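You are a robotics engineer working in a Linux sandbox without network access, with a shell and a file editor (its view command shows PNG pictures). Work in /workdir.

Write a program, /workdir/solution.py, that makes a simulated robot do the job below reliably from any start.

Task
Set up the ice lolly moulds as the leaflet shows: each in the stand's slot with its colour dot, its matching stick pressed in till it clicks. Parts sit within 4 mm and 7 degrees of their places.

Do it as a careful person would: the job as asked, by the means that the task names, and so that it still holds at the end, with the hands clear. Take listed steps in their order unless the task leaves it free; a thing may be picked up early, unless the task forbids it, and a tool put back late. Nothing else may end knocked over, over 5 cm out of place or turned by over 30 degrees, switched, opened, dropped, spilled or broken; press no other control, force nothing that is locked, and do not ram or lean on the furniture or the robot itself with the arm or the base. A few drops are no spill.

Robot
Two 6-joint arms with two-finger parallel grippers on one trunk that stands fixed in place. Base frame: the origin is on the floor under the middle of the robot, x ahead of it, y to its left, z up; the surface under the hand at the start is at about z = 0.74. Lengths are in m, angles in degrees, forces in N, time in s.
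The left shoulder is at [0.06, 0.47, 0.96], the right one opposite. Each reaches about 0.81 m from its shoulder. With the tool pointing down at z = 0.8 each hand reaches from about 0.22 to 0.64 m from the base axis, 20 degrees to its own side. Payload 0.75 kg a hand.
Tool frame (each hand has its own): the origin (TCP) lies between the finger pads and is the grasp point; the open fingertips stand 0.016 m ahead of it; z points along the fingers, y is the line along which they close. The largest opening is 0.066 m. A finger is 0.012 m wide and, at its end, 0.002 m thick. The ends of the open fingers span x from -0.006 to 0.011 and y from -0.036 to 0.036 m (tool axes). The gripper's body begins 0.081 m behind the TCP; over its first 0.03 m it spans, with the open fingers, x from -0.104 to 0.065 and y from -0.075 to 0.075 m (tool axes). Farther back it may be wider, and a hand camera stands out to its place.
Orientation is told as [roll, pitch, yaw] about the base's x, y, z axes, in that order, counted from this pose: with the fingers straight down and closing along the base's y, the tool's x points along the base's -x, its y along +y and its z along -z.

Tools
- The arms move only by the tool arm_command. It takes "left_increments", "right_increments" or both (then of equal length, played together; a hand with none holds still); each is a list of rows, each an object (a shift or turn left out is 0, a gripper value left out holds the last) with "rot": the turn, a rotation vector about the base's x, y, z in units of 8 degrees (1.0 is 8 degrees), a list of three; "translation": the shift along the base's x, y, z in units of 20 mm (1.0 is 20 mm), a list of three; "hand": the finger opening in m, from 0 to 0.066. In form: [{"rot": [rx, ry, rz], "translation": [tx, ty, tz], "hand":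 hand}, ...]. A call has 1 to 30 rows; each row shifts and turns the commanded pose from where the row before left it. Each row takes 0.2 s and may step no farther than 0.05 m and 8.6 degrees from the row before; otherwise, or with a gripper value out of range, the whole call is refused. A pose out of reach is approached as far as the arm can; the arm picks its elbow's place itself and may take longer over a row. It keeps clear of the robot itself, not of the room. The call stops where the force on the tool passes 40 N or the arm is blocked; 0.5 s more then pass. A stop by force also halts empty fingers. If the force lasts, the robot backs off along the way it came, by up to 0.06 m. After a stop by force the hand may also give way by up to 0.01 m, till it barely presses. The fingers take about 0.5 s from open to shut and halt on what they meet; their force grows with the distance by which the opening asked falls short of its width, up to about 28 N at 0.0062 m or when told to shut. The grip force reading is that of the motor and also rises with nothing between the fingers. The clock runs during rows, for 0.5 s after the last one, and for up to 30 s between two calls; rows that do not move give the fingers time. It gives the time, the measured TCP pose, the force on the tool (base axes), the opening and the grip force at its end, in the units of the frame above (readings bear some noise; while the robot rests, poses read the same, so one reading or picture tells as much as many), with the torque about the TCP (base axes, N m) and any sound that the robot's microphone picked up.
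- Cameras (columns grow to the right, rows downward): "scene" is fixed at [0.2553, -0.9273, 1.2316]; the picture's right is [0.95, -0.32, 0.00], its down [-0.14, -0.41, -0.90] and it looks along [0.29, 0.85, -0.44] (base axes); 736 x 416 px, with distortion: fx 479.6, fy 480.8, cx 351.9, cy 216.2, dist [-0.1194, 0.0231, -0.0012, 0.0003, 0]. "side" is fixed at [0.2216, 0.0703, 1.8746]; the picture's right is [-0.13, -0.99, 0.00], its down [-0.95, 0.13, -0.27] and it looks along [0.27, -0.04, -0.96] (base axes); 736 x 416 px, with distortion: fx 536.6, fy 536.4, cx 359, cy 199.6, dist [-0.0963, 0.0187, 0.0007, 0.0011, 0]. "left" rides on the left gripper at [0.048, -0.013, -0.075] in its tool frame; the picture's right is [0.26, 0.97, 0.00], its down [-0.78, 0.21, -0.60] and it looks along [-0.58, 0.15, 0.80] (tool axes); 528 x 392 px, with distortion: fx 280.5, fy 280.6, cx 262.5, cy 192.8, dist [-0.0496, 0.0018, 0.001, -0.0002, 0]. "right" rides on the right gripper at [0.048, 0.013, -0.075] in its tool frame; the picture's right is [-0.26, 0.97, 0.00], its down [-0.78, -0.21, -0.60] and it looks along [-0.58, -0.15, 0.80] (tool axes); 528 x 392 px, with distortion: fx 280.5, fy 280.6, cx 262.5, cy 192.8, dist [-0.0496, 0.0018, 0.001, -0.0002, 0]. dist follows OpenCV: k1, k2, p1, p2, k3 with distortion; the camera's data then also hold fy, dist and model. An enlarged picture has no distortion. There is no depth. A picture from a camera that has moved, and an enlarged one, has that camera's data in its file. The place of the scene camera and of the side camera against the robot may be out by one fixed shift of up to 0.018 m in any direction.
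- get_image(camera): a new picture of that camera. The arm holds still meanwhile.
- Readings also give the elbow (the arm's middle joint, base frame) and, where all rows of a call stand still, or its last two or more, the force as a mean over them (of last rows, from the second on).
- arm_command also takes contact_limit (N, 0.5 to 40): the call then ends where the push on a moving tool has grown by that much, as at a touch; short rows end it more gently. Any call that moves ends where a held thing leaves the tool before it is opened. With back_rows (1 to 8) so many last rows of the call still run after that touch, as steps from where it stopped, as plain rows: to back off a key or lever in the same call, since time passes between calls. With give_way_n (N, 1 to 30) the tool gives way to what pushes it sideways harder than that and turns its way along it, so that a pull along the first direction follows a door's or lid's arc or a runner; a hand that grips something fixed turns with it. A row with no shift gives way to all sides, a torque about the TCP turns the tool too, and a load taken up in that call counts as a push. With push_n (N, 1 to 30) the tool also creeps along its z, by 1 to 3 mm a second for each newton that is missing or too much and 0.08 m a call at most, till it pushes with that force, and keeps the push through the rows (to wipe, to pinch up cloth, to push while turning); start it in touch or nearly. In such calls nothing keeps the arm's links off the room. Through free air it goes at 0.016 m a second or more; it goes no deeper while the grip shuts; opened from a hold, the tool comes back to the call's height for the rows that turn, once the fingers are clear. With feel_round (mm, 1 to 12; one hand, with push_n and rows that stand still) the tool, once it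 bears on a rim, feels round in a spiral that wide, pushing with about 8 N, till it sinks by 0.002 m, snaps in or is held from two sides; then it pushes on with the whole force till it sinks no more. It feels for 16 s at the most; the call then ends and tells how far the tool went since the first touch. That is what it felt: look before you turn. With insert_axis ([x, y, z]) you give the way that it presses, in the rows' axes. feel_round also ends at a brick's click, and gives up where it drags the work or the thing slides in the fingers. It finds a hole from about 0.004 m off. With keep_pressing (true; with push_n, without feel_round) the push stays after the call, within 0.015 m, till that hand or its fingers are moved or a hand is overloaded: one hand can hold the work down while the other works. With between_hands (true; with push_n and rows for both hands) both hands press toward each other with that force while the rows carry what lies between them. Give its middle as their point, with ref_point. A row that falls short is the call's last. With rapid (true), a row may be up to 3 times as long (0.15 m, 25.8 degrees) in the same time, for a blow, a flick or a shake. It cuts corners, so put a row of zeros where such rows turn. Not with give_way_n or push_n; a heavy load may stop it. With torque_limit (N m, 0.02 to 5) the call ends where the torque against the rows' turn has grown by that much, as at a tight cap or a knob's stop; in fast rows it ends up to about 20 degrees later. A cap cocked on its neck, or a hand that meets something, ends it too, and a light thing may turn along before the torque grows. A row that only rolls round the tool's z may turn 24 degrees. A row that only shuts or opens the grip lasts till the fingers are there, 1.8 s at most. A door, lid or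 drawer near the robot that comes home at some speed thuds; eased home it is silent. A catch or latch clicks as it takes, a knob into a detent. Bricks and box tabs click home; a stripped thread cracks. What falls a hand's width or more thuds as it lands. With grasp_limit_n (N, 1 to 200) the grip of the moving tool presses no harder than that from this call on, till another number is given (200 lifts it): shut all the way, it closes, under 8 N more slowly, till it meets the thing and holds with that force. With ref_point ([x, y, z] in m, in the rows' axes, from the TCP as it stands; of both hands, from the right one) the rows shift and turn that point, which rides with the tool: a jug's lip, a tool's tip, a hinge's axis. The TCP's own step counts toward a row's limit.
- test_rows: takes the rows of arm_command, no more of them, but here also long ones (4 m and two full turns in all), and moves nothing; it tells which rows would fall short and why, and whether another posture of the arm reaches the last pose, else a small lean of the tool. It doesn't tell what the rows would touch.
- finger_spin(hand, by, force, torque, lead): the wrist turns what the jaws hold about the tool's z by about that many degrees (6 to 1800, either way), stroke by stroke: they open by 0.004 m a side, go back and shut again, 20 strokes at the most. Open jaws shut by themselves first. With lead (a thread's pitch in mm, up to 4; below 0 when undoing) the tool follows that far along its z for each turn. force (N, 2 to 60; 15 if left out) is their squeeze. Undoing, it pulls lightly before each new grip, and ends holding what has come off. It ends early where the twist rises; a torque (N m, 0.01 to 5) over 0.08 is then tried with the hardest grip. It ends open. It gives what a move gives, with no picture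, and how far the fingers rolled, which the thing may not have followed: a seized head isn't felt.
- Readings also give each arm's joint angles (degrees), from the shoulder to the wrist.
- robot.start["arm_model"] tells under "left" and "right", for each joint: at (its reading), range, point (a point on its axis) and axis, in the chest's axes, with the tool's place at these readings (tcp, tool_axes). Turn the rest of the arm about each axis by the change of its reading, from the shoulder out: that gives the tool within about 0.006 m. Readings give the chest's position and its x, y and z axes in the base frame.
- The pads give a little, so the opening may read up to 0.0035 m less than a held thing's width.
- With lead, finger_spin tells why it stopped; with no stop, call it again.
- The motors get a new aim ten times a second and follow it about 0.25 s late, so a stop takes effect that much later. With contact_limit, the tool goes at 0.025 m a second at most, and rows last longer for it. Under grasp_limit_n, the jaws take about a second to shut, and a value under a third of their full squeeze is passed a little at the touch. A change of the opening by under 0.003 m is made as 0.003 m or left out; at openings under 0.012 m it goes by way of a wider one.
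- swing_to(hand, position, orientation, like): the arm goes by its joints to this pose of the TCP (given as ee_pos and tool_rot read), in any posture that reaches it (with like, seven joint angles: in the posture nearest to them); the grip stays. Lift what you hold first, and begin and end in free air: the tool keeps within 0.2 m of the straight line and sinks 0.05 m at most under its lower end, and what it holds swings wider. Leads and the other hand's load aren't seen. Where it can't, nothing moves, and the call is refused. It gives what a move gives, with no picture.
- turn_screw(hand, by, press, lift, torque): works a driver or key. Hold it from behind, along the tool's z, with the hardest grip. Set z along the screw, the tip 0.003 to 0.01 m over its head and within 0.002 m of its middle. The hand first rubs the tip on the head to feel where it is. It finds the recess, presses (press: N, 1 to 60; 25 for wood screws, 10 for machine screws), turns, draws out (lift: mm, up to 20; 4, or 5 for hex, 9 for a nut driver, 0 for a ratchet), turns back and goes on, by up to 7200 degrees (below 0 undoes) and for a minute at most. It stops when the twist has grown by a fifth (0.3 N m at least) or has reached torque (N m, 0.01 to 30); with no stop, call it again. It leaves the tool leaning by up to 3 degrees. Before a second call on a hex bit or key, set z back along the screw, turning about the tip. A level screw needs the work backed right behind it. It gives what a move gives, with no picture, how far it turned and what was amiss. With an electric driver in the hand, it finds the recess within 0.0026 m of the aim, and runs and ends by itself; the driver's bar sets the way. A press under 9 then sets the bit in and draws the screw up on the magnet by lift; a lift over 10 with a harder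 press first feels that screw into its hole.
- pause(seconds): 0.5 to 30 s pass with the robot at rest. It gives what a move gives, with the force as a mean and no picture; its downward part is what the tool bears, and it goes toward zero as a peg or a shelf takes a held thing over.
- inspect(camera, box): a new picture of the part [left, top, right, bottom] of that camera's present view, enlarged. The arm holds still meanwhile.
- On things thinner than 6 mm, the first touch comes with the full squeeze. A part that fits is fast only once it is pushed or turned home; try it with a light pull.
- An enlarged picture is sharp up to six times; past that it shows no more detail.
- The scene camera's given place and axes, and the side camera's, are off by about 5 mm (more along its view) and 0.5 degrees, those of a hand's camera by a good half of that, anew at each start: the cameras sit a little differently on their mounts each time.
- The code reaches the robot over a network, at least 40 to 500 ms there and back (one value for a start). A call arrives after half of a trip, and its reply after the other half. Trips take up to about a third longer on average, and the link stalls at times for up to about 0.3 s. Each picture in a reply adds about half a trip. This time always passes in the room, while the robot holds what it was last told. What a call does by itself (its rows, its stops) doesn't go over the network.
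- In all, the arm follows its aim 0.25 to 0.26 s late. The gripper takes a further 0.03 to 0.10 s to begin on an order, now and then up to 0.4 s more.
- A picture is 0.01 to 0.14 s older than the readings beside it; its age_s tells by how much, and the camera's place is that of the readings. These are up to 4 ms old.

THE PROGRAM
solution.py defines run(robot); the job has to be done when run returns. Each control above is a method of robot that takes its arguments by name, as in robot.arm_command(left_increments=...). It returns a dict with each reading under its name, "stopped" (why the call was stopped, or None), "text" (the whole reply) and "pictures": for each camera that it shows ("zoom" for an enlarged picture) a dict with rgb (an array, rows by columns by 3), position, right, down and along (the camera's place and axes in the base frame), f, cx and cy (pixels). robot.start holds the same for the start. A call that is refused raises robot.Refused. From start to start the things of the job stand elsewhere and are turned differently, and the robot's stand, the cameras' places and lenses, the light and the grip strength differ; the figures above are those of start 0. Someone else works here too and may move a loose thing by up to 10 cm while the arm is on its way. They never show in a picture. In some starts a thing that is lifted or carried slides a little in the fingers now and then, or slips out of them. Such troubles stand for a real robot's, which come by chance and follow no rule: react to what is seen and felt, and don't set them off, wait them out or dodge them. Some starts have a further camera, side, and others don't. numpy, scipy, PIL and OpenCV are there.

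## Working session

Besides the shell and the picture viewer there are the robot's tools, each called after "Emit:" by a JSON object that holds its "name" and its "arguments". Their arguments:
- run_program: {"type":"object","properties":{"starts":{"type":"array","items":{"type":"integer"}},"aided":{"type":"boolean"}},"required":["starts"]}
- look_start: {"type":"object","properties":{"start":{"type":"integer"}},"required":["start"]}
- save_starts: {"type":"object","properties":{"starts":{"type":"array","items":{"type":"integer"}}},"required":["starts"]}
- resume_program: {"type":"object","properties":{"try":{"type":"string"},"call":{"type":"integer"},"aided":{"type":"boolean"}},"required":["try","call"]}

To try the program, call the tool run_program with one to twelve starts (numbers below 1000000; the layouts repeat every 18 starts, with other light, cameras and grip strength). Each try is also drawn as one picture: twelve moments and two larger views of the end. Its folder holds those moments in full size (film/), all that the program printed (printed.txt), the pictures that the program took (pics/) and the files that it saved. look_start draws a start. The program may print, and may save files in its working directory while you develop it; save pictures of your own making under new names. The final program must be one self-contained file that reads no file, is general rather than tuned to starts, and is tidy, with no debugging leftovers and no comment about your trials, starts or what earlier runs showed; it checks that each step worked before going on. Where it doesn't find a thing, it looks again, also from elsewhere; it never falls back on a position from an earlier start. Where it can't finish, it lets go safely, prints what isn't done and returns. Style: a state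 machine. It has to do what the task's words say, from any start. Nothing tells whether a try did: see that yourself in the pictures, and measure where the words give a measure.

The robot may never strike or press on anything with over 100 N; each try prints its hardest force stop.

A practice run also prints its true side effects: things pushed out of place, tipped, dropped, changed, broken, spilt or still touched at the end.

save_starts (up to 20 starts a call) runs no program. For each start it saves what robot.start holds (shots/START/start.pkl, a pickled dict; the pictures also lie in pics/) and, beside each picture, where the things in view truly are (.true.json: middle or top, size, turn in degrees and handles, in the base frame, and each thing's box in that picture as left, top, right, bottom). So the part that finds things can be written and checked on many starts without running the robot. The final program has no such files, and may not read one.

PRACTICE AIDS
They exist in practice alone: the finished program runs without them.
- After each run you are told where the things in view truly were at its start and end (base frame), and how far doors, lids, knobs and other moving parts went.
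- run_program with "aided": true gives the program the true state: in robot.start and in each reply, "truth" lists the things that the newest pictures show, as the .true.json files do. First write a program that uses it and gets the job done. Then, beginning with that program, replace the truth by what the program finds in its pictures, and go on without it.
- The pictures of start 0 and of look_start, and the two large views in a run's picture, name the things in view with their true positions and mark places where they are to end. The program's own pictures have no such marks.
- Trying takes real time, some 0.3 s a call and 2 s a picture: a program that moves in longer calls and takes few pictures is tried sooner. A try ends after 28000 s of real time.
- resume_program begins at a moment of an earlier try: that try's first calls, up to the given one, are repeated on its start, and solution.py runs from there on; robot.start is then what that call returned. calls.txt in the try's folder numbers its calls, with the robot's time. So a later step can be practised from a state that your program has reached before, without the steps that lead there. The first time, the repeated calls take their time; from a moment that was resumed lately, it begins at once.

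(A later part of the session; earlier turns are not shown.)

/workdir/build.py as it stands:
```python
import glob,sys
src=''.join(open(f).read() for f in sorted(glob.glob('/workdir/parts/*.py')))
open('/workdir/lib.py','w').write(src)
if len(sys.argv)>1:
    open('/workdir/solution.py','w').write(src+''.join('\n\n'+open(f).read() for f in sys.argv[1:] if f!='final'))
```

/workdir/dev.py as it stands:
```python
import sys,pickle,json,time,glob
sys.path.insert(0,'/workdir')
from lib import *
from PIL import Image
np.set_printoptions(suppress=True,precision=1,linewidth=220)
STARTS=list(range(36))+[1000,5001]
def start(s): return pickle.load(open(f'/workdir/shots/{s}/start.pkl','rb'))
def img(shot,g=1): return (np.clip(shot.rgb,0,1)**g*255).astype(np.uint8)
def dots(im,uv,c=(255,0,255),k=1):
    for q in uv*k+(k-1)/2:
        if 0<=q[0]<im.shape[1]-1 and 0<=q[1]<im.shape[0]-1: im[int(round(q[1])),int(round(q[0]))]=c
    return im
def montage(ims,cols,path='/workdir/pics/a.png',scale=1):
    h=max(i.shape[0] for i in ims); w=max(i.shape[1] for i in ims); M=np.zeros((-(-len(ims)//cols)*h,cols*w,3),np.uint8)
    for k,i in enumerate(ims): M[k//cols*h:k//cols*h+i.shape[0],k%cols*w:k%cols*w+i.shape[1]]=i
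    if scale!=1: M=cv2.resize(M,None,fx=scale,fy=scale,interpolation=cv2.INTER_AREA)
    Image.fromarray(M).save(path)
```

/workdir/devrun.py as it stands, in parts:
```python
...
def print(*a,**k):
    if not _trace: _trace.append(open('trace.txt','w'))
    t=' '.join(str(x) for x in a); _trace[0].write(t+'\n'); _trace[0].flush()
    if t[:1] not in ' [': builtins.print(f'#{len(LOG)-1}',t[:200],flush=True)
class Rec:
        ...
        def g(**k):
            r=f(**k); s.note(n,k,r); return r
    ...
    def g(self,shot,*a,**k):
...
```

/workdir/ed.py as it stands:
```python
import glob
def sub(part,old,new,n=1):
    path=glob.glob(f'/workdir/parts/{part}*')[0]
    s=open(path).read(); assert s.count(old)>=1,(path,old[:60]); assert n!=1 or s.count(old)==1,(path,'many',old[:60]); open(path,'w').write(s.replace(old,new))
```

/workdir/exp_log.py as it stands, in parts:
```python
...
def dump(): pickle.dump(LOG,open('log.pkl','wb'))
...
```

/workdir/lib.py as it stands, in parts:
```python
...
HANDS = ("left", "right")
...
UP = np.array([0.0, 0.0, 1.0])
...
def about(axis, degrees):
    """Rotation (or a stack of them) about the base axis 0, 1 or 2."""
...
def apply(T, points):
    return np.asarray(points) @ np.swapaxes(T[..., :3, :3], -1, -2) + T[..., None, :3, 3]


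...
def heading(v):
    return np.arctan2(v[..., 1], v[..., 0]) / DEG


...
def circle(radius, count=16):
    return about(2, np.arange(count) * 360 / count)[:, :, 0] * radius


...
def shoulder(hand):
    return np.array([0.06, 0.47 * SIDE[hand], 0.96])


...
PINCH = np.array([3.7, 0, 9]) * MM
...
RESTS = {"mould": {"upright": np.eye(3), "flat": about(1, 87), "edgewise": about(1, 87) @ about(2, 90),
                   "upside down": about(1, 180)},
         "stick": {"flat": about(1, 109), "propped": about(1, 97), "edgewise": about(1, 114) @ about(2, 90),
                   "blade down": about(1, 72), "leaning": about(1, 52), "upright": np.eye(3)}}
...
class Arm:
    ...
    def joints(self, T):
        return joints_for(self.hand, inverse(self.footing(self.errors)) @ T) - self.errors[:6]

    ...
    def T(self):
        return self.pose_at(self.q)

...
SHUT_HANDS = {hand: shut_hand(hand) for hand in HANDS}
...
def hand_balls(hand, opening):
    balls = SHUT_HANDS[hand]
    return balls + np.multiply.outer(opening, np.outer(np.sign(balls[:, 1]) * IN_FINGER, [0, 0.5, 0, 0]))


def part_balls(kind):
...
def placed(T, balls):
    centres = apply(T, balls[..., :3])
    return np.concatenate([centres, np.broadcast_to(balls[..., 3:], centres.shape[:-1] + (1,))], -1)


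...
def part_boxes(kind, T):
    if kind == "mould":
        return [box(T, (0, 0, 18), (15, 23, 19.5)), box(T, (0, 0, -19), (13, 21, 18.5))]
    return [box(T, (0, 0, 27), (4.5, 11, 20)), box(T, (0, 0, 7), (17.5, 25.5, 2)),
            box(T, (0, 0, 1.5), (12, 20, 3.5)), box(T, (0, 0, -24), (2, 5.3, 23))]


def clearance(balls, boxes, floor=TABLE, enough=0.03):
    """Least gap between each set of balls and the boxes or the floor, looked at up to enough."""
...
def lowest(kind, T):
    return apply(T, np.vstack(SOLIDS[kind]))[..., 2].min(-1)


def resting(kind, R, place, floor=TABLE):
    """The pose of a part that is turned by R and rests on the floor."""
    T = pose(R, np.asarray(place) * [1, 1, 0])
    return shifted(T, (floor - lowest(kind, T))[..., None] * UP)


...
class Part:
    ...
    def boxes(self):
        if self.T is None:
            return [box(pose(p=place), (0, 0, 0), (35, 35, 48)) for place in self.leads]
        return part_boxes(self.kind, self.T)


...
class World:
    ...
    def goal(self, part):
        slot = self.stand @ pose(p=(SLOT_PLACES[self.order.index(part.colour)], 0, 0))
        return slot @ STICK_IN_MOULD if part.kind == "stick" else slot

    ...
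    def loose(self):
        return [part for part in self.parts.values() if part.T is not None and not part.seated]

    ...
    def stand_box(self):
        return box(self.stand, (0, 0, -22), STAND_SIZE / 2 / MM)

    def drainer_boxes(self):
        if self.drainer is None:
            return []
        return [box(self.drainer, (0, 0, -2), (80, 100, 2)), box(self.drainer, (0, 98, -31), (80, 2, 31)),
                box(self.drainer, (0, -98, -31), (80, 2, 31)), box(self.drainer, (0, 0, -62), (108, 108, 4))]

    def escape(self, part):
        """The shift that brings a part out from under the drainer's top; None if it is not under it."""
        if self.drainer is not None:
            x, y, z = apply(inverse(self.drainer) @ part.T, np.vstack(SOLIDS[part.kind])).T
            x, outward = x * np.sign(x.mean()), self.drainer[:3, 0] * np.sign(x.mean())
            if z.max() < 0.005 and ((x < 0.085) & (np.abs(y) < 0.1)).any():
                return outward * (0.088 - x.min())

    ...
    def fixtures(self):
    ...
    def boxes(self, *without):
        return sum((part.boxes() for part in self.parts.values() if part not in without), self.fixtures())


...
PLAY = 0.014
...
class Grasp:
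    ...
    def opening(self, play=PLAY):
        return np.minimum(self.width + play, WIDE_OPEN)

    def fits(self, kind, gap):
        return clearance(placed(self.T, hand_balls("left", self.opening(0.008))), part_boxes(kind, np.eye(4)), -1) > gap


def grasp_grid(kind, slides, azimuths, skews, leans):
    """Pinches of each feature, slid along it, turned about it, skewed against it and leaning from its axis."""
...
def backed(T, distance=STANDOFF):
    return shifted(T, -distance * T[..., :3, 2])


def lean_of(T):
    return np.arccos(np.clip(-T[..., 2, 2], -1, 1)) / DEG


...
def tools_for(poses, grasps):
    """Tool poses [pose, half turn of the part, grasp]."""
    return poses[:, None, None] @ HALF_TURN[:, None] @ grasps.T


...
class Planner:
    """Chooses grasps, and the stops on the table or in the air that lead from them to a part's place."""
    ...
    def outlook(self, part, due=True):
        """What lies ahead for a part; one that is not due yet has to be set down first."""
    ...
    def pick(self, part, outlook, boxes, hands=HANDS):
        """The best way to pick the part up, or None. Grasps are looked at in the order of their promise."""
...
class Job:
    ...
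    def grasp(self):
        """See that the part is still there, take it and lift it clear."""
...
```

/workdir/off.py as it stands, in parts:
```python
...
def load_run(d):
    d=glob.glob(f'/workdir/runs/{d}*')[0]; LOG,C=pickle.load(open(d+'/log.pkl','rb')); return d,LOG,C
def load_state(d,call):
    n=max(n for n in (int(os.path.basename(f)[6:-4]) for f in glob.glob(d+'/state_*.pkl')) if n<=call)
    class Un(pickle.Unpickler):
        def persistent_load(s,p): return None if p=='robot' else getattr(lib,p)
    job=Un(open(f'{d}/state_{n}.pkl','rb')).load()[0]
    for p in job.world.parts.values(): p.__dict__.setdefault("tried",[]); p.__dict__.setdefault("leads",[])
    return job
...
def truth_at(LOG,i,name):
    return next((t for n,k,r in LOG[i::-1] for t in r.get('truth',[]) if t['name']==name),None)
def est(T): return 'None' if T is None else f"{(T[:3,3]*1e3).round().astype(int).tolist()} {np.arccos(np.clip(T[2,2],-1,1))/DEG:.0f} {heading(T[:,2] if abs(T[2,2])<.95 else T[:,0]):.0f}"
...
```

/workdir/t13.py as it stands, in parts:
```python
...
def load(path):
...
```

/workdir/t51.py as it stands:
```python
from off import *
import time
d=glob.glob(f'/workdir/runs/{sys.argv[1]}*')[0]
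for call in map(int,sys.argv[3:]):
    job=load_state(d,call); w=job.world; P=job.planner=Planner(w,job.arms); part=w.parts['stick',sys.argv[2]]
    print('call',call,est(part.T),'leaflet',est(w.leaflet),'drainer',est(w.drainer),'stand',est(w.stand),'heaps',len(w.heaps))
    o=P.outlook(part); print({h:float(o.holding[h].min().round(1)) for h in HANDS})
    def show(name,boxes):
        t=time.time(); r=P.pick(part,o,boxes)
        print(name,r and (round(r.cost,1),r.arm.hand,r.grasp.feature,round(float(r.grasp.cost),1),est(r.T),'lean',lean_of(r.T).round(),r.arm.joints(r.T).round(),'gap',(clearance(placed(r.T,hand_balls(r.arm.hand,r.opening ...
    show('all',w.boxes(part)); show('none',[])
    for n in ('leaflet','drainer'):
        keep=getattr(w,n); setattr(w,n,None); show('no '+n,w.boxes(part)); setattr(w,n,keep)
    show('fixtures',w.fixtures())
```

```bash
cd /workdir; python - <<'E'
import pickle
s=pickle.load(open('shots/0/start.pkl','rb'))
for h in ('left','right'):
    m=s['arm_model'][h]
    for k in ('at','range','axis','point'): print(k,m[k])
E
```

```text
at [43.42, 19.35, 0.0, 81.61, 0.11, 79.63, 43.28]
range [[-175.0, 175.0], [-104.0, 70.0], [0.0, 0.0], [2.0, 178.0], [-175.0, 175.0], [-105.0, 126.0], [-175.0, 175.0]]
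axis [[0.0, 0.0, -1.0], [0.6873, 0.7263, 0.0], [0.0, 0.0, 0.0], [0.6873, 0.7263, 0.0], [-0.7131, 0.6748, 0.1902], [0.6871, 0.7266, -0.0019], [0.0089, -0.0058, 0.9999]]
point [[0.06, 0.47, -0.048], [0.06, 0.47, 0.0], [0.06, 0.47, 0.0], [0.173, 0.363, 0.2633], [0.3156, 0.2281, 0.2253], [0.3869, 0.1606, 0.2062], [0.386, 0.1612, 0.1015]]
at [51.6, 15.03, 0.0, 76.38, 0.03, 89.22, 51.43]
range [[-175.0, 175.0], [-104.0, 70.0], [0.0, 0.0], [2.0, 178.0], [-175.0, 175.0], [-105.0, 126.0], [-175.0, 175.0]]
axis [[0.0, 0.0, 1.0], [-0.7837, 0.6211, 0.0], [0.0, 0.0, 0.0], [-0.7837, 0.6211, 0.0], [0.6209, 0.7835, -0.0246], [-0.7837, 0.6211, 0.0005], [-0.0073, -0.0083, -0.9999]]
point [[0.06, -0.47, -0.0481], [0.06, -0.47, 0.0], [0.06, -0.47, 0.0], [0.144, -0.364, 0.2743], [0.2682, -0.2073, 0.2694], [0.3303, -0.1289, 0.2669], [0.3295, -0.1298, 0.1622]]
```

```bash
cd /workdir; python t51.py 037_start210 green 367 464 | grep -v "^no\|^fix"; cat parts/30_shapes.py; grep -n "PINCH =" parts/*.py; python - <<'E'
from off import *
d,LOG,C=load_run('037_start210')
for n in ('grey drainer','lolly stand','lolly leaflet','green lolly stick'): print(truth_at(LOG,44,n))
E
```

```text
call 367 [712, -118, 760] 108 -170 leaflet [754, 28, 740] 0 9 drainer [598, -292, 802] 0 0 stand [559, 20, 784] 0 -89 heaps 2
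{'left': 0.8, 'right': 1.6}
all None 1.8s
call 464 [712, -118, 760] 108 -170 leaflet [754, 28, 740] 0 9 drainer [598, -292, 802] 0 0 stand [558, 19, 784] 0 -89 heaps 2
{'left': 0.8, 'right': 1.6}
all None 1.9s


# ---------------------------------------------------------------- the things' shapes (convex pieces, z up)

HUES = {"green": 115, "red": 0, "blue": 217, "yellow": 48, "purple": 275, "orange": 22}
SLOT_PLACES = (np.arange(6) - 2.5) * 0.052
STAND_SIZE = np.array([0.328, 0.084, 0.044])
STAND_TOP = TABLE + STAND_SIZE[2]
DOT_OFFSET = -0.0323
DOTS = np.c_[SLOT_PLACES, np.full(6, DOT_OFFSET), np.zeros(6)]
STICK_IN_MOULD = pose(p=(0, 0, 0.0325))


def ring(half_x, half_y, z, count=40):
    """A rounded rectangle, sizes in mm."""
    angle = np.arange(count) * 2 * np.pi / count
    c, s = np.cos(angle), np.sin(angle)
    radius = (np.abs(c) ** 5 + np.abs(s) ** 5) ** -0.2
    return np.c_[half_x * radius * c, half_y * radius * s, np.full(count, z)] * MM


def tab(half_x, root, end, radius, bevel):
    """A flat tongue with a rounded end, from root to end (half width, z); sizes in mm."""
    angle, way = np.linspace(0, np.pi / 2, 5), np.sign(end[1] - root[1])
    points = []
    for x, inset in {(half_x, bevel), (half_x - bevel, 0)}:
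        y = np.r_[root[0] - inset, end[0] - radius + (radius - inset) * np.cos(angle)]
        z = np.r_[root[1], end[1] - way * (radius - (radius - inset) * np.sin(angle))]
        points += [np.c_[np.full(6, sx * x), sy * y, z] for sx in (1, -1) for sy in (1, -1)]
    return np.vstack(points) * MM


def faces(solid):
    return np.unique(ConvexHull(solid).equations.round(6), axis=0)


RIM, FOOT, FLANGE = ring(15.5, 23.5, 37.5), ring(11.5, 19.5, -37.5), ring(17.8, 25.8, 5)
MOUTH, INNER_FLOOR = ring(12.7, 20.7, 37.5), ring(10.3, 18.3, -34.5)
SOLIDS = {
    "mould": [np.vstack([RIM, FOOT])],
    "stick": [np.vstack([FLANGE, ring(17.8, 25.8, 8), ring(16.7, 24.7, 9)]),
              np.vstack([ring(12, 20.2, 5), ring(10.7, 19, -1), ring(10, 18, -2)]),
              tab(5, (8.7, 9), (11.5, 46.5), 8.8, 1.2), tab(1.5, (5.2, -2), (5.2, -46.7), 5, 0)],
}
SHAPES = {**SOLIDS, "seated mould": [np.vstack([RIM, ring(13.5, 21.5, 0)])], "seated stick": SOLIDS["stick"][::2]}
FACES = {shape: [faces(solid) for solid in solids] for shape, solids in SHAPES.items()}
CREASES = {"mould": [RIM, FOOT], "stick": [FLANGE], "seated mould": [RIM], "seated stick": [FLANGE]}

FINGER_SECTIONS = ((15.3, -1.2, 8.6, -0.3, 1.5), (-28.7, -16.6, 17.3, 3.8, 21.2), (-50, -25, 29, 5.8, 25.5))


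def fingers(opening, sections=FINGER_SECTIONS):
    """Both fingers in the tool frame, from cross sections (z, x from, x to, inner y, outer y) in mm."""
    points = np.array([(x, y, z) for z, *bounds in sections for x in bounds[:2] for y in bounds[2:]]) * MM
    return [(points + [0, opening / 2, 0]) * [1, side, 1] for side in (1, -1)]


PINCH = np.array([3.7, 0, 9]) * MM
HALF_TURN = pose(about(2, [0, 180]))
RESTS = {"mould": {"upright": np.eye(3), "flat": about(1, 87), "edgewise": about(1, 87) @ about(2, 90),
                   "upside down": about(1, 180)},
         "stick": {"flat": about(1, 109), "propped": about(1, 97), "edgewise": about(1, 114) @ about(2, 90),
                   "blade down": about(1, 72), "leaning": about(1, 52), "upright": np.eye(3)}}
parts/30_shapes.py:58:PINCH = np.array([3.7, 0, 9]) * MM
{'name': 'grey drainer', 'centre': [0.589, -0.3, 0.771], 'size': [0.22, 0.22, 0.062], 'yaw': -89.0, 'tilt': 0, 'foot_top_z': [0.74, 0.802]}
{'name': 'lolly stand', 'centre': [0.551, 0.01, 0.762], 'size': [0.328, 0.084, 0.044], 'yaw': -90.0, 'tilt': 0, 'foot_top_z': [0.74, 0.784]}
{'name': 'lolly leaflet', 'centre': [0.841, 0.03, 0.873], 'size': [0.42, 0.193, 0.265], 'yaw': -82.0, 'tilt': 0, 'foot_top_z': [0.74, 1.005]}
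{'name': 'green lolly stick', 'centre': [0.704, -0.128, 0.76], 'size': [0.036, 0.052, 0.094], 'yaw': -170.0, 'tilt': 109, 'foot_top_z': [0.728, 0.792]}
```

```bash
cd /workdir; cat > t52.py <<'E'
from off import *
d=glob.glob('/workdir/runs/037_start210*')[0]
job=load_state(d,464); w=job.world; P=job.planner=Planner(w,job.arms); part=w.parts['stick','green']; arm=job.arms['right']
print('errors',arm.errors.round(1))
G=grasp_grid('stick',(0,-1,1,1.5),np.arange(0,180,7.5),range(-50,51,5),range(0,171,5))
tools=tools_for(part.T[None],G)[0]; q=arm.joints(tools)
ok=np.isfinite(q).all(-1)&(q[...,1]<72)&(q[...,4]>4)&(q[...,2]>20)
turn,k=np.nonzero(ok); g=G[k]; T=tools[turn,k]; q=q[turn,k]
fit=g.fits('stick',.0005); g,T,q=g[fit],T[fit],q[fit]
B=placed(T,hand_balls('right',g.opening(.008)))
floor=clearance(B,[],lowest('stick',part.T),1)*1e3; gap=clearance(B,w.boxes(part),0)*1e3
skew=np.degrees(np.arcsin(g.T[:,2,1])); h=apply(g.T,PINCH[None])[:,0,2]*1e3
print(len(T),lowest('stick',part.T))
for name,m in (('now',(abs(skew)<31)&(h<35.5)&(q[:,1]<69)),('q2<69.8',(abs(skew)<31)&(h<35.5)&(q[:,1]<69.8)),('slide',(abs(skew)<31)&(q[:,1]<69)),('skew40',(abs(skew)<41)&(h<35.5)&(q[:,1]<69)),('skew50',(h<35.5)&(q[:,1]<69)),('all',q[:,1]<69.8)):
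  for fl in (-8,-4,0):
    mm=np.flatnonzero(m&(floor>fl))
    if not len(mm): print(name,fl,'none'); continue
    i=mm[gap[mm].argmax()]; b=clearance(B[i][:,None],w.boxes(part),0).argmin()
    print(name,fl,g.feature[i],f'gap {gap[i]:.0f} floor {floor[i]:.0f} skew {skew[i]:.0f} h {h[i]:.0f} w {g.width[i]*1e3:.0f} lean {lean_of(T[i]):.0f} az {heading(T[i,:,2]):.0f}',q[i].round(),'ball',(SHUT_HANDS['right'][b]*1e3).round(),(B[i,b,:3]*1e3).round())
E
python t52.py
```

```text
errors [-0.2 -0.2 -0.4  2.9 -2.4 -4.1 -0.2 -1.2 -2.1 -0.   0.   0.   0.4  0.1 -0.2 -0.1 -0. ]
7534 0.7409462018528293
now -8 handle gap -7 floor 3 skew 20 h 27 w 25 lean 45 az 31 [29. 66. 48.  1. 24. -1.] ball [  9.  64. -85.  17.] [ 594. -104.  815.]
now -4 handle gap -7 floor 3 skew 20 h 27 w 25 lean 45 az 31 [29. 66. 48.  1. 24. -1.] ball [  9.  64. -85.  17.] [ 594. -104.  815.]
now 0 handle gap -7 floor 3 skew 20 h 27 w 25 lean 45 az 31 [29. 66. 48.  1. 24. -1.] ball [  9.  64. -85.  17.] [ 594. -104.  815.]
q2<69.8 -8 handle gap -3 floor 3 skew 20 h 27 w 25 lean 40 az 31 [29. 69. 39. -0. 35.  0.] ball [ 56.  13. -79.  20.] [ 597. -161.  786.]
q2<69.8 -4 handle gap -3 floor 3 skew 20 h 27 w 25 lean 40 az 31 [29. 69. 39. -0. 35.  0.] ball [ 56.  13. -79.  20.] [ 597. -161.  786.]
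q2<69.8 0 handle gap -3 floor 3 skew 20 h 27 w 25 lean 40 az 31 [29. 69. 39. -0. 35.  0.] ball [ 56.  13. -79.  20.] [ 597. -161.  786.]
slide -8 handle gap -7 floor 3 skew 20 h 27 w 25 lean 45 az 31 [29. 66. 48.  1. 24. -1.] ball [  9.  64. -85.  17.] [ 594. -104.  815.]
slide -4 handle gap -7 floor 3 skew 20 h 27 w 25 lean 45 az 31 [29. 66. 48.  1. 24. -1.] ball [  9.  64. -85.  17.] [ 594. -104.  815.]
slide 0 handle gap -7 floor 3 skew 20 h 27 w 25 lean 45 az 31 [29. 66. 48.  1. 24. -1.] ball [  9.  64. -85.  17.] [ 594. -104.  815.]
skew40 -8 flange gap -6 floor 4 skew 35 h 7 w 49 lean 51 az 34 [ 27.  69.  45.  16.  19. -33.] ball [ 56.  13. -79.  20.] [ 621. -177.  772.]
skew40 -4 flange gap -6 floor 4 skew 35 h 7 w 49 lean 51 az 34 [ 27.  69.  45.  16.  19. -33.] ball [ 56.  13. -79.  20.] [ 621. -177.  772.]
skew40 0 flange gap -6 floor 4 skew 35 h 7 w 49 lean 51 az 34 [ 27.  69.  45.  16.  19. -33.] ball [ 56.  13. -79.  20.] [ 621. -177.  772.]
skew50 -8 flange gap -6 floor 4 skew 35 h 7 w 49 lean 51 az 34 [ 27.  69.  45.  16.  19. -33.] ball [ 56.  13. -79.  20.] [ 621. -177.  772.]
skew50 -4 flange gap -6 floor 4 skew 35 h 7 w 49 lean 51 az 34 [ 27.  69.  45.  16.  19. -33.] ball [ 56.  13. -79.  20.] [ 621. -177.  772.]
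skew50 0 flange gap -6 floor 4 skew 35 h 7 w 49 lean 51 az 34 [ 27.  69.  45.  16.  19. -33.] ball [ 56.  13. -79.  20.] [ 621. -177.  772.]
all -8 handle gap -3 floor 3 skew 20 h 27 w 25 lean 40 az 31 [29. 69. 39. -0. 35.  0.] ball [ 56.  13. -79.  20.] [ 597. -161.  786.]
all -4 handle gap -3 floor 3 skew 20 h 27 w 25 lean 40 az 31 [29. 69. 39. -0. 35.  0.] ball [ 56.  13. -79.  20.] [ 597. -161.  786.]
all 0 handle gap -3 floor 3 skew 20 h 27 w 25 lean 40 az 31 [29. 69. 39. -0. 35.  0.] ball [ 56.  13. -79.  20.] [ 597. -161.  786.]
```

```bash
cd /workdir; ls worlds | head -30; head -c 1500 cases.py; echo; cat dev.py | head -40; grep -l "worlds" t*.py | tr '\n' ' '
```

```text
0.pkl
1.pkl
10.pkl
11.pkl
12.pkl
13.pkl
14.pkl
15.pkl
16.pkl
17.pkl
2.pkl
3.pkl
4.pkl
5.pkl
6.pkl
7.pkl
8.pkl
9.pkl
from dev import *
def load(run):
    LOG,C=pickle.load(open(glob.glob(f'/workdir/runs/{run}*/log.pkl')[0],'rb')); return C
def shot_of(c):
    sh=Shot(c['picture'],c['gains']); sh.T=c['cam']; sh.blind=np.unpackbits(c['blind'])[:sh.blind.size].reshape(sh.blind.shape)>0; return sh
def shape_of(c): return ('seated ' if c['name']=='seen_in_slot' else '')+c['kind']
def crop(sh,c,T=None,k=3,size=130,marks=(),label=''):
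    T=c['T'] if T is None else T
    if c['name']=='seen_in_slot' and T is None: T=c['goal']
    px=sh.project(apply(T,np.vstack(SHAPES[shape_of(c)]))); px=np.clip(px,0,sh.size); m=(px.min(0)+px.max(0))/2; half=max((px.max(0)-px.min(0)).max()/2+12,40)
    z=size*k/2/half; A=np.array([[z,0,size*k/2-z*m[0]],[0,z,size*k/2-z*m[1]]])
    im=cv2.warpAffine(img(sh),A,(size*k,size*k),flags=cv2.INTER_CUBIC)
    for uv,col in marks:
        for q in uv@A[:,:2].T+A[:,2]: cv2.circle(im,tuple(np.round(q).astype(int).tolist()),1,col,-1)
    cv2.putText(im,label,(3,14),0,.45,(0,255,255),1); return im

import sys,pickle,json,time,glob
sys.path.insert(0,'/workdir')
from lib import *
from PIL import Image
np.set_printoptions(suppress=True,precision=1,linewidth=220)
STARTS=list(range(36))+[1000,5001]
def start(s): return pickle.load(open(f'/workdir/shots/{s}/start.pkl','rb'))
def img(shot,g=1): return (np.clip(shot.rgb,0,1)**g*255).astype(np.uint8)
def dots(im,uv,c=(255,0,255),k=1):
    for q in uv*k+(k-1)/2:
        if 0<=q[0]<im.shape[1]-1 and 0<=q[1]<im.shape[0]-1: im[int(round(q[1])),int(round(q[0]))]=c
    return im
def montage(ims,cols,path='/workdir/pics/a.png',scale=1):
    h=max(i.shape[0] for i in ims); w=max(i.shape[1] for i in ims); M=np.zeros((-(-len(ims)//cols)*h,cols*w,3),np.uint8)
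    for k,i in enumerate(ims): M[k//cols*h:k//cols*h+i.shape[0],k%cols*w:k%cols*w+i.shape[1]]=i
    if scale!=1: M=cv2.resize(M,None,fx=scale,fy=scale,interpolation=cv2.INTER_AREA)
    Image.fromarray(M).save(path)
t13.py t14.py t19.py t41.py 
```

```bash
cd /workdir; cat > t53.py <<'E'
from off import *
L={}
for d in sorted(glob.glob('/workdir/runs/03[0125]*')+glob.glob('/workdir/runs/037*')):
    s=int(d.split('start')[-1])
    if s%18 in L or not os.path.exists(d+'/log.pkl'): continue
    LOG,C=pickle.load(open(d+'/log.pkl','rb'))
    if len(LOG)<50 or LOG[1][0]=='old': continue
    T={}
    for n,k,r in LOG[:45]:
        for t in r.get('truth',[]): T.setdefault(t['name'],t)
    L[s%18]=(d,T)
pickle.dump(L,open('layouts.pkl','wb')); print(sorted(L))
import matplotlib; matplotlib.use('Agg')
E
sed -i '$d' t53.py; python t53.py; python - <<'E'
from off import *
L=pickle.load(open('layouts.pkl','rb'))
im=np.full((900,1500,3),255,np.uint8)
P=lambda x,y:(int(750-y*1000),int(950-x*1000))
far=[]
for k,(d,T) in sorted(L.items()):
    for n,t in T.items():
        if 'centre' not in t: continue
        x,y,z=t['centre']
        if 'lolly mould' in n or 'lolly stick' in n:
            r=min(np.hypot(x-.06,y-.47),np.hypot(x-.06,y+.47)); far.append((round(r,3),k,n,t['tilt'],x,y))
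            cv2.circle(im,P(x,y),5 if t['tilt']>30 else 3,(255,0,0) if 'mould' in n else (0,0,255),-1)
        elif n in ('lolly stand','grey drainer','lolly leaflet','square white board'):
            c=cv2.boxPoints((P(x,y),(t['size'][0]*1000,t['size'][1]*1000),-(t['yaw']+90))).astype(int); cv2.polylines(im,[c],True,(150,150,150),1)
for s in (1,-1):
    for r in (700,740): cv2.circle(im,P(.06,.47*s),r,(0,180,0),1)
cv2.imwrite('pics/x.png',im)
for f in sorted(far)[::-1][:14]: print(f)
E
```

```text
[0, 1, 2, 3, 4, 5, 6, 7, 8, 9, 10, 11, 12, 13, 14, 15, 16, 17]
(np.float64(0.758), 11, 'green lolly mould', 0, 0.78, 0.233)
(np.float64(0.729), 12, 'green lolly stick', 109, 0.704, -0.128)
(np.float64(0.706), 14, 'blue lolly stick', 109, 0.596, 0.01)
(np.float64(0.706), 12, 'blue lolly mould', 87, 0.751, 0.327)
(np.float64(0.705), 13, 'blue lolly stick', 109, 0.615, 0.036)
(np.float64(0.694), 1, 'purple lolly mould', 0, 0.744, 0.35)
(np.float64(0.691), 6, 'blue lolly mould', 0, 0.748, 0.407)
(np.float64(0.688), 9, 'purple lolly stick', 109, 0.612, -0.06)
(np.float64(0.685), 10, 'yellow lolly stick', 109, 0.617, -0.072)
(np.float64(0.684), 15, 'green lolly stick', 109, 0.68, -0.182)
(np.float64(0.679), 15, 'green lolly mould', 0, 0.734, 0.552)
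(np.float64(0.678), 7, 'purple lolly stick', 109, 0.578, 0.032)
(np.float64(0.677), 17, 'purple lolly stick', 109, 0.593, 0.053)
(np.float64(0.674), 0, 'green lolly mould', 87, 0.701, 0.262)
```

View /workdir/pics/x.png

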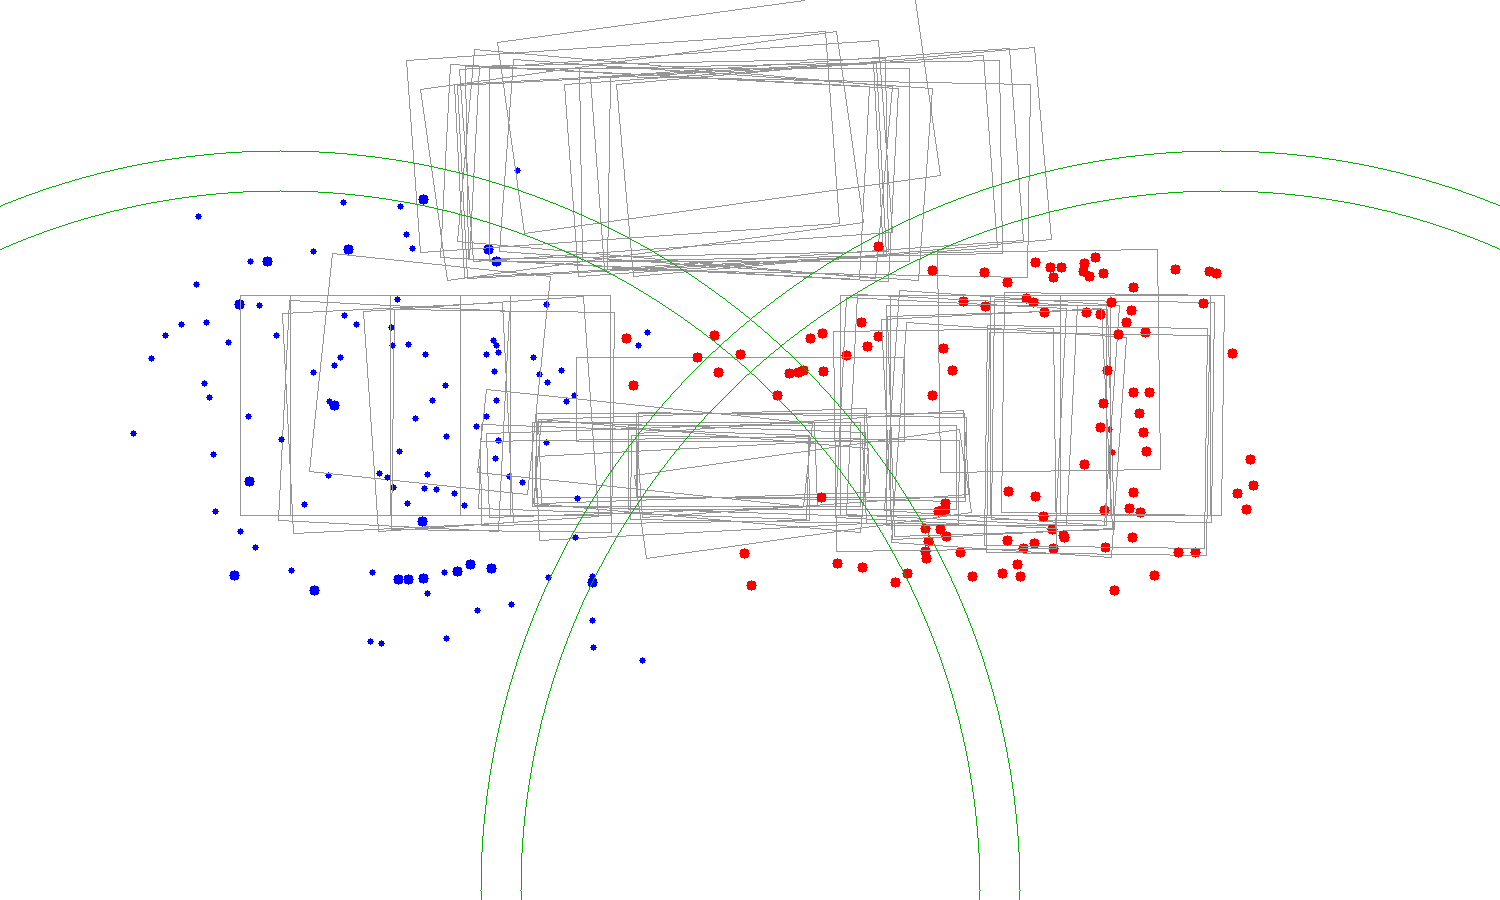

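```bash
cd /workdir; python - <<'E'
from ed import sub
sub('70','''        slide = self.world.escape(part)
''','''        slide, least = self.world.escape(part), -0.006 - 0.002 * part.setbacks
''')
sub('70',"boxes, floor, -0.006, away, slide=slide)","boxes, floor, least, away, slide=slide)")
E
python build.py; cat > t54.py <<'E'
from off import *
import time
L=pickle.load(open('layouts.pkl','rb')); kind=sys.argv[1]; N=int(sys.argv[2]); rng=np.random.default_rng(1)
anchor={'stick':'grey drainer','mould':'square white board'}[kind]
rel=np.array([np.array(t['centre'][:2])-T[anchor]['centre'][:2] for d,T in L.values() for n,t in T.items() if 'lolly '+kind in n and 'centre' in t])
out=[]
for k,(d,T) in sorted(L.items()):
    job=load_state(d,50); w=job.world; P=Planner(w,job.arms); part=w.parts[kind,w.order[rng.integers(6)]]
    for p in w.parts.values(): p.T=None; p.leads=[]
    filled=[b for o in w.parts.values() if o is not part and (kind=='stick' or o.kind=='mould') for b in part_boxes(o.kind,w.goal(o))]
    o=P.outlook(part); n=tot=0
    off=w.stand[:2,3]-T['lolly stand']['centre'][:2]
    while n<N:
        xy=rel[rng.integers(len(rel))]+T[anchor]['centre'][:2]+rng.normal(0,.015,2)+off
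        rest=RESTS[kind]['flat' if kind=='stick' else rng.choice(['upright','upright','flat'])]
        part.T=resting(kind,about(2,rng.uniform(0,360))@rest,np.r_[xy,0])
        bx=[b for b in w.fixtures()]
        B=placed(part.T,part_balls(kind))
        if clearance(B,[w.stand_box()]+w.drainer_boxes()+([bx[-1]] if w.leaflet is not None else []),0)<.003: continue
        tot+=1
        r=min(np.linalg.norm(xy-shoulder(h)[:2]) for h in HANDS)
        if r<.665: continue
        n+=1; res=[]
        for sb,more in ((0,filled),(0,[]),(4,[])):
            part.setbacks=sb; R=P.pick(part,o,bx+more); res.append(R.cost if R else 99)
            if res[-1]<25: break
        part.setbacks=0; out.append((k,part.colour,part.T,r,res))
        if res[0]>=30: print(k,est(part.T),f'r {r:.3f}',np.round(res),flush=True)
    print('layout',k,'share far',n,tot,flush=True)
pickle.dump(out,open(f'far_{kind}.pkl','wb'))
E
(timeout 560 python t54.py stick 8 > o1.txt 2>&1 &  timeout 560 python t54.py mould 6 > o2.txt 2>&1; wait); cat o1.txt o2.txt
```

```text
0 [624, -10, 759] 109 -164 r 0.728 [38. 27. 27.]
layout 0 share far 8 147
1 [623, 4, 759] 109 178 r 0.731 [32. 24.]
layout 1 share far 8 34
layout 2 share far 8 44
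layout 3 share far 8 22
4 [593, -50, 759] 109 -90 r 0.678 [99. 12.]
layout 4 share far 8 60
layout 5 share far 8 96
layout 6 share far 8 36
7 [627, -23, 759] 109 -135 r 0.722 [99. 27. 27.]
layout 7 share far 8 26
layout 8 share far 8 36
layout 9 share far 8 129
layout 10 share far 8 35
layout 11 share far 8 245
12 [726, -106, 759] 109 146 r 0.759 [99 99 99]
12 [674, -146, 759] 109 136 r 0.694 [99. 99. 29.]
12 [678, -151, 759] 109 117 r 0.696 [99. 35. 34.]
12 [704, 12, 759] 109 -72 r 0.790 [99 99 99]
12 [656, 29, 759] 109 -168 r 0.741 [99 99 99]
layout 12 share far 8 17
layout 13 share far 8 42
layout 14 share far 8 23
15 [680, -166, 759] 109 -40 r 0.690 [37. 37. 27.]
layout 15 share far 8 22
layout 16 share far 8 54
layout 17 share far 8 20
layout 0 share far 6 59
layout 1 share far 6 372
layout 2 share far 6 118
layout 3 share far 6 70
layout 4 share far 6 77
5 [799, 200, 754] 87 -111 r 0.787 [99 99 99]
layout 5 share far 6 87
layout 6 share far 6 85
layout 7 share far 6 77
layout 8 share far 6 90
9 [822, 224, 754] 87 -133 r 0.801 [99 99 99]
layout 9 share far 6 41
layout 10 share far 6 111
layout 11 share far 6 103
12 [793, 350, 754] 87 -69 r 0.743 [34. 34. 34.]
layout 12 share far 6 60
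layout 13 share far 6 226
layout 14 share far 6 164
layout 15 share far 6 69
layout 16 share far 6 57
17 [809, 351, 754] 87 -44 r 0.758 [99 99 99]
layout 17 share far 6 132
```

```bash
cd /workdir; python - <<'E'
from ed import sub
sub('70','''        slide, least = self.world.escape(part), -0.006 - 0.002 * part.setbacks
''','''        slide, loose = self.world.escape(part), self.world.loose()
        fixed = self.world.boxes(part, *loose) + list(expected)
        movable = [piece for other in loose if other is not part for piece in other.boxes()]
''')
sub('70',"boxes, floor, least, away, slide=slide)","boxes, floor, -0.006, away, slide=slide)")
sub('70','''# Manners of picking: where the fingers come from (None: along themselves), their play, how far they stop short, cost.
MANNERS = ((None, PLAY, 0, 0), (UP, PLAY, 0, 1), (None, 0.008, 0, 2), (None, PLAY, 0.009, 4))
''','''# Manners of picking: where the fingers come from (None: along themselves), their play, how far they stop short,
# how much of the hand's padding is given up against things that will stay in the way, and the cost.
MANNERS = ((None, PLAY, 0, 0, 0), (UP, PLAY, 0, 0, 1), (None, 0.008, 0, 0, 2), (None, PLAY, 0.009, 0, 4),
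           (None, 0.008, 0, 0.006, 11), (UP, 0.008, 0, 0.006, 12))
''')
sub('70','''    def pick(self, part, outlook, boxes, hands=HANDS):''','''    def pick(self, part, outlook, hands=HANDS, expected=()):''')
sub('70','''                for away, play, short, surcharge in MANNERS:
                    if best and promise[batch[0]] + surcharge >= best.cost or short and part.kind == "stick":
                        break
                    tools = backed(tools_for(part.T[None], some)[0], short)
''','''                for away, play, short, leeway, surcharge in MANNERS:
                    if best and promise[batch[0]] + surcharge >= best.cost or short and part.kind == "stick":
                        continue
                    tools = backed(tools_for(part.T[None], some)[0], short)
                    boxes = movable + [(T, half - leeway) for T, half in fixed]
''')
sub('70',"self.pick(part, outlook, world.boxes(part) + more) for more in ([], filled))","self.pick(part, outlook, expected=more) for more in ([], filled))")
sub('90',"self.planner.pick(part, self.outlook, self.world.boxes(part))","self.planner.pick(part, self.outlook)")
sub('90',"self.planner.pick(part, self.outlook, self.world.boxes(part), [self.arm.hand])","self.planner.pick(part, self.outlook, [self.arm.hand])")
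E
python build.py devrun.py; python lint.py; cat > t51.py <<'E'
from off import *
import time
d=glob.glob(f'/workdir/runs/{sys.argv[1]}*')[0]
for call in map(int,sys.argv[4:]):
    job=load_state(d,call); w=job.world; P=job.planner=Planner(w,job.arms); part=w.parts[sys.argv[2],sys.argv[3]]
    o=P.outlook(part); t=time.time(); r=P.pick(part,o)
    print(call,est(part.T),r and (round(float(r.cost),1),r.arm.hand,str(r.grasp.feature),round(float(r.grasp.cost),1),est(r.T),r.away.round(1),'lean',int(lean_of(r.T)),r.arm.joints(r.T).round(),'gap',int(clearance(placed(r.T,hand_balls(r.arm.hand,r.opening)),w.boxes(part),0)*1e3)),f'{time.time()-t:.1f}s')
E
python t51.py 037_start210 stick green 44 317 367 464 500 612; echo /workdir/runs/037_start210/state_317.pkl > resume.txt
```

```text
dups []
no docstring: ['__init__', '__init__', '__init__']
44 [712, -118, 760] 108 -170 (32.6, 'right', 'handle', 5.6, '[677, -126, 759] 140 31', array([0., 0., 1.]), 'lean', 39, array([29., 67., 44., -0., 32.,  0.]), 'gap', -4) 2.6s
317 [712, -118, 760] 108 -170 (32.7, 'right', 'handle', 5.6, '[677, -126, 759] 140 31', array([0., 0., 1.]), 'lean', 39, array([29., 67., 44., -0., 32.,  0.]), 'gap', -4) 2.5s
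367 [712, -118, 760] 108 -170 (37.2, 'right', 'handle', 4.6, '[684, -125, 761] 135 31', array([0., 0., 1.]), 'lean', 44, array([29., 66., 48.,  1., 24., -1.]), 'gap', -7) 2.4s
464 [712, -118, 760] 108 -170 (37.2, 'right', 'handle', 4.6, '[684, -125, 761] 135 31', array([0., 0., 1.]), 'lean', 44, array([29., 66., 48.,  1., 24., -1.]), 'gap', -7) 2.5s
500 [712, -118, 761] 109 -170 (37.7, 'right', 'handle', 4.6, '[684, -125, 761] 135 30', array([0., 0., 1.]), 'lean', 44, array([29., 66., 48., -0., 24., -0.]), 'gap', -7) 2.6s
612 [712, -118, 761] 109 -170 (37.8, 'right', 'handle', 4.6, '[684, -125, 761] 135 31', array([0., 0., 1.]), 'lean', 45, array([29., 66., 49.,  1., 23., -2.]), 'gap', -7) 2.5s
```

Emit:
{"name": "resume_program", "arguments": {"try": "runs/037_start210", "call": 317, "aided": true}}

```text
start 210: the program ran to its end; ended at 1275 s after 388 calls; force stops 0; side effects: none; picture: runs/038_start210/film.png
truly, at the start (base frame, m): lolly stand middle [0.551, 0.01, 0.762], turned -90.0 degrees; red lolly mould middle [0.626, 0.394, 0.785], turned 108.0 degrees; orange lolly mould middle [0.429, 0.328, 0.754], turned -6.0 degrees; yellow lolly mould middle [0.533, 0.335, 0.785], turned -87.0 degrees; green lolly mould middle [0.524, 0.273, 0.785], turned -24.0 degrees; blue lolly mould middle [0.751, 0.326, 0.754], turned 170.0 degrees; purple lolly mould middle [0.593, 0.217, 0.785], turned -7.0 degrees; red lolly stick middle [0.457, -0.384, 0.76], turned -175.0 degrees; orange lolly stick middle [0.453, -0.071, 0.76], turned -34.0 degrees; yellow lolly stick middle [0.447, -0.195, 0.76], turned 50.0 degrees; green lolly stick middle [0.704, -0.128, 0.76], turned -170.0 degrees; blue lolly stick middle [0.692, -0.345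, 0.768], turned -159.0 degrees; purple lolly stick middle [0.454, -0.285, 0.76], turned 137.0 degrees; square white board middle [0.576, 0.32, 0.744], turned -96.0 degrees; grey drainer middle [0.589, -0.3, 0.771], turned -89.0 degrees
truly, at the end (base frame, m): lolly stand middle [0.551, 0.01, 0.762], turned -90.0 degrees; red lolly mould middle [0.552, 0.087, 0.784], turned 89.0 degrees; orange lolly mould middle [0.549, -0.12, 0.784], turned -90.0 degrees; yellow lolly mould middle [0.55, -0.015, 0.784], turned -91.0 degrees; green lolly mould middle [0.552, 0.14, 0.784], turned -90.0 degrees; blue lolly mould middle [0.552, 0.035, 0.784], turned 90.0 degrees; purple lolly mould middle [0.55, -0.068, 0.784], turned -90.0 degrees; red lolly stick middle [0.552, 0.087, 0.817], turned 89.0 degrees; orange lolly stick middle [0.549, -0.12, 0.817], turned 90.0 degrees; yellow lolly stick middle [0.55, -0.015, 0.817], turned 89.0 degrees; green lolly stick middle [0.552, 0.14, 0.817], turned 91.0 degrees; blue lolly stick middle [0.552, 0.035, 0.817], turned -91.0 degrees; purple lolly stick middle [0.55, -0.068, 0.817], turned -90.0 degrees; white cake box right front ear middle [0.311, 0.649, 0.741], turned to -0.0 degrees (shut 90.0, open 0.0); square white board middle [0.576, 0.32, 0.744], turned -96.0 degrees; folded orange t-shirt middle [0.555, -0.575, 0.771], turned -89.0 degrees
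truly, parts that move: white cake box right front ear turns from 90 (shut) to 0 (open) degrees: -0 at the start, -0 to -0 on the way, -0 at the end; white cake box right side turns from 90 (shut) to 0 (open) degrees: -0 at the start, -0 to -0 on the way, -0 at the end; white cake box right back ear turns from 90 (shut) to 0 (open) degrees: 0 at the start, 0 to 0 on the way, 0 at the end; white cake box right lid wing turns from 90 (shut) to 0 (open) degrees: 0 at the start, 0 to 0 on the way, 0 at the end
#705 All six moulds and sticks are in place.
#705 END 697s gm 1/0 rm 1/0 bm 1/0 ym 1/0 pm 1/0 om 2/0 gs 1/0 rs 1/0 bs 1/0 ys 1/0 ps 1/0 os 2/0
```

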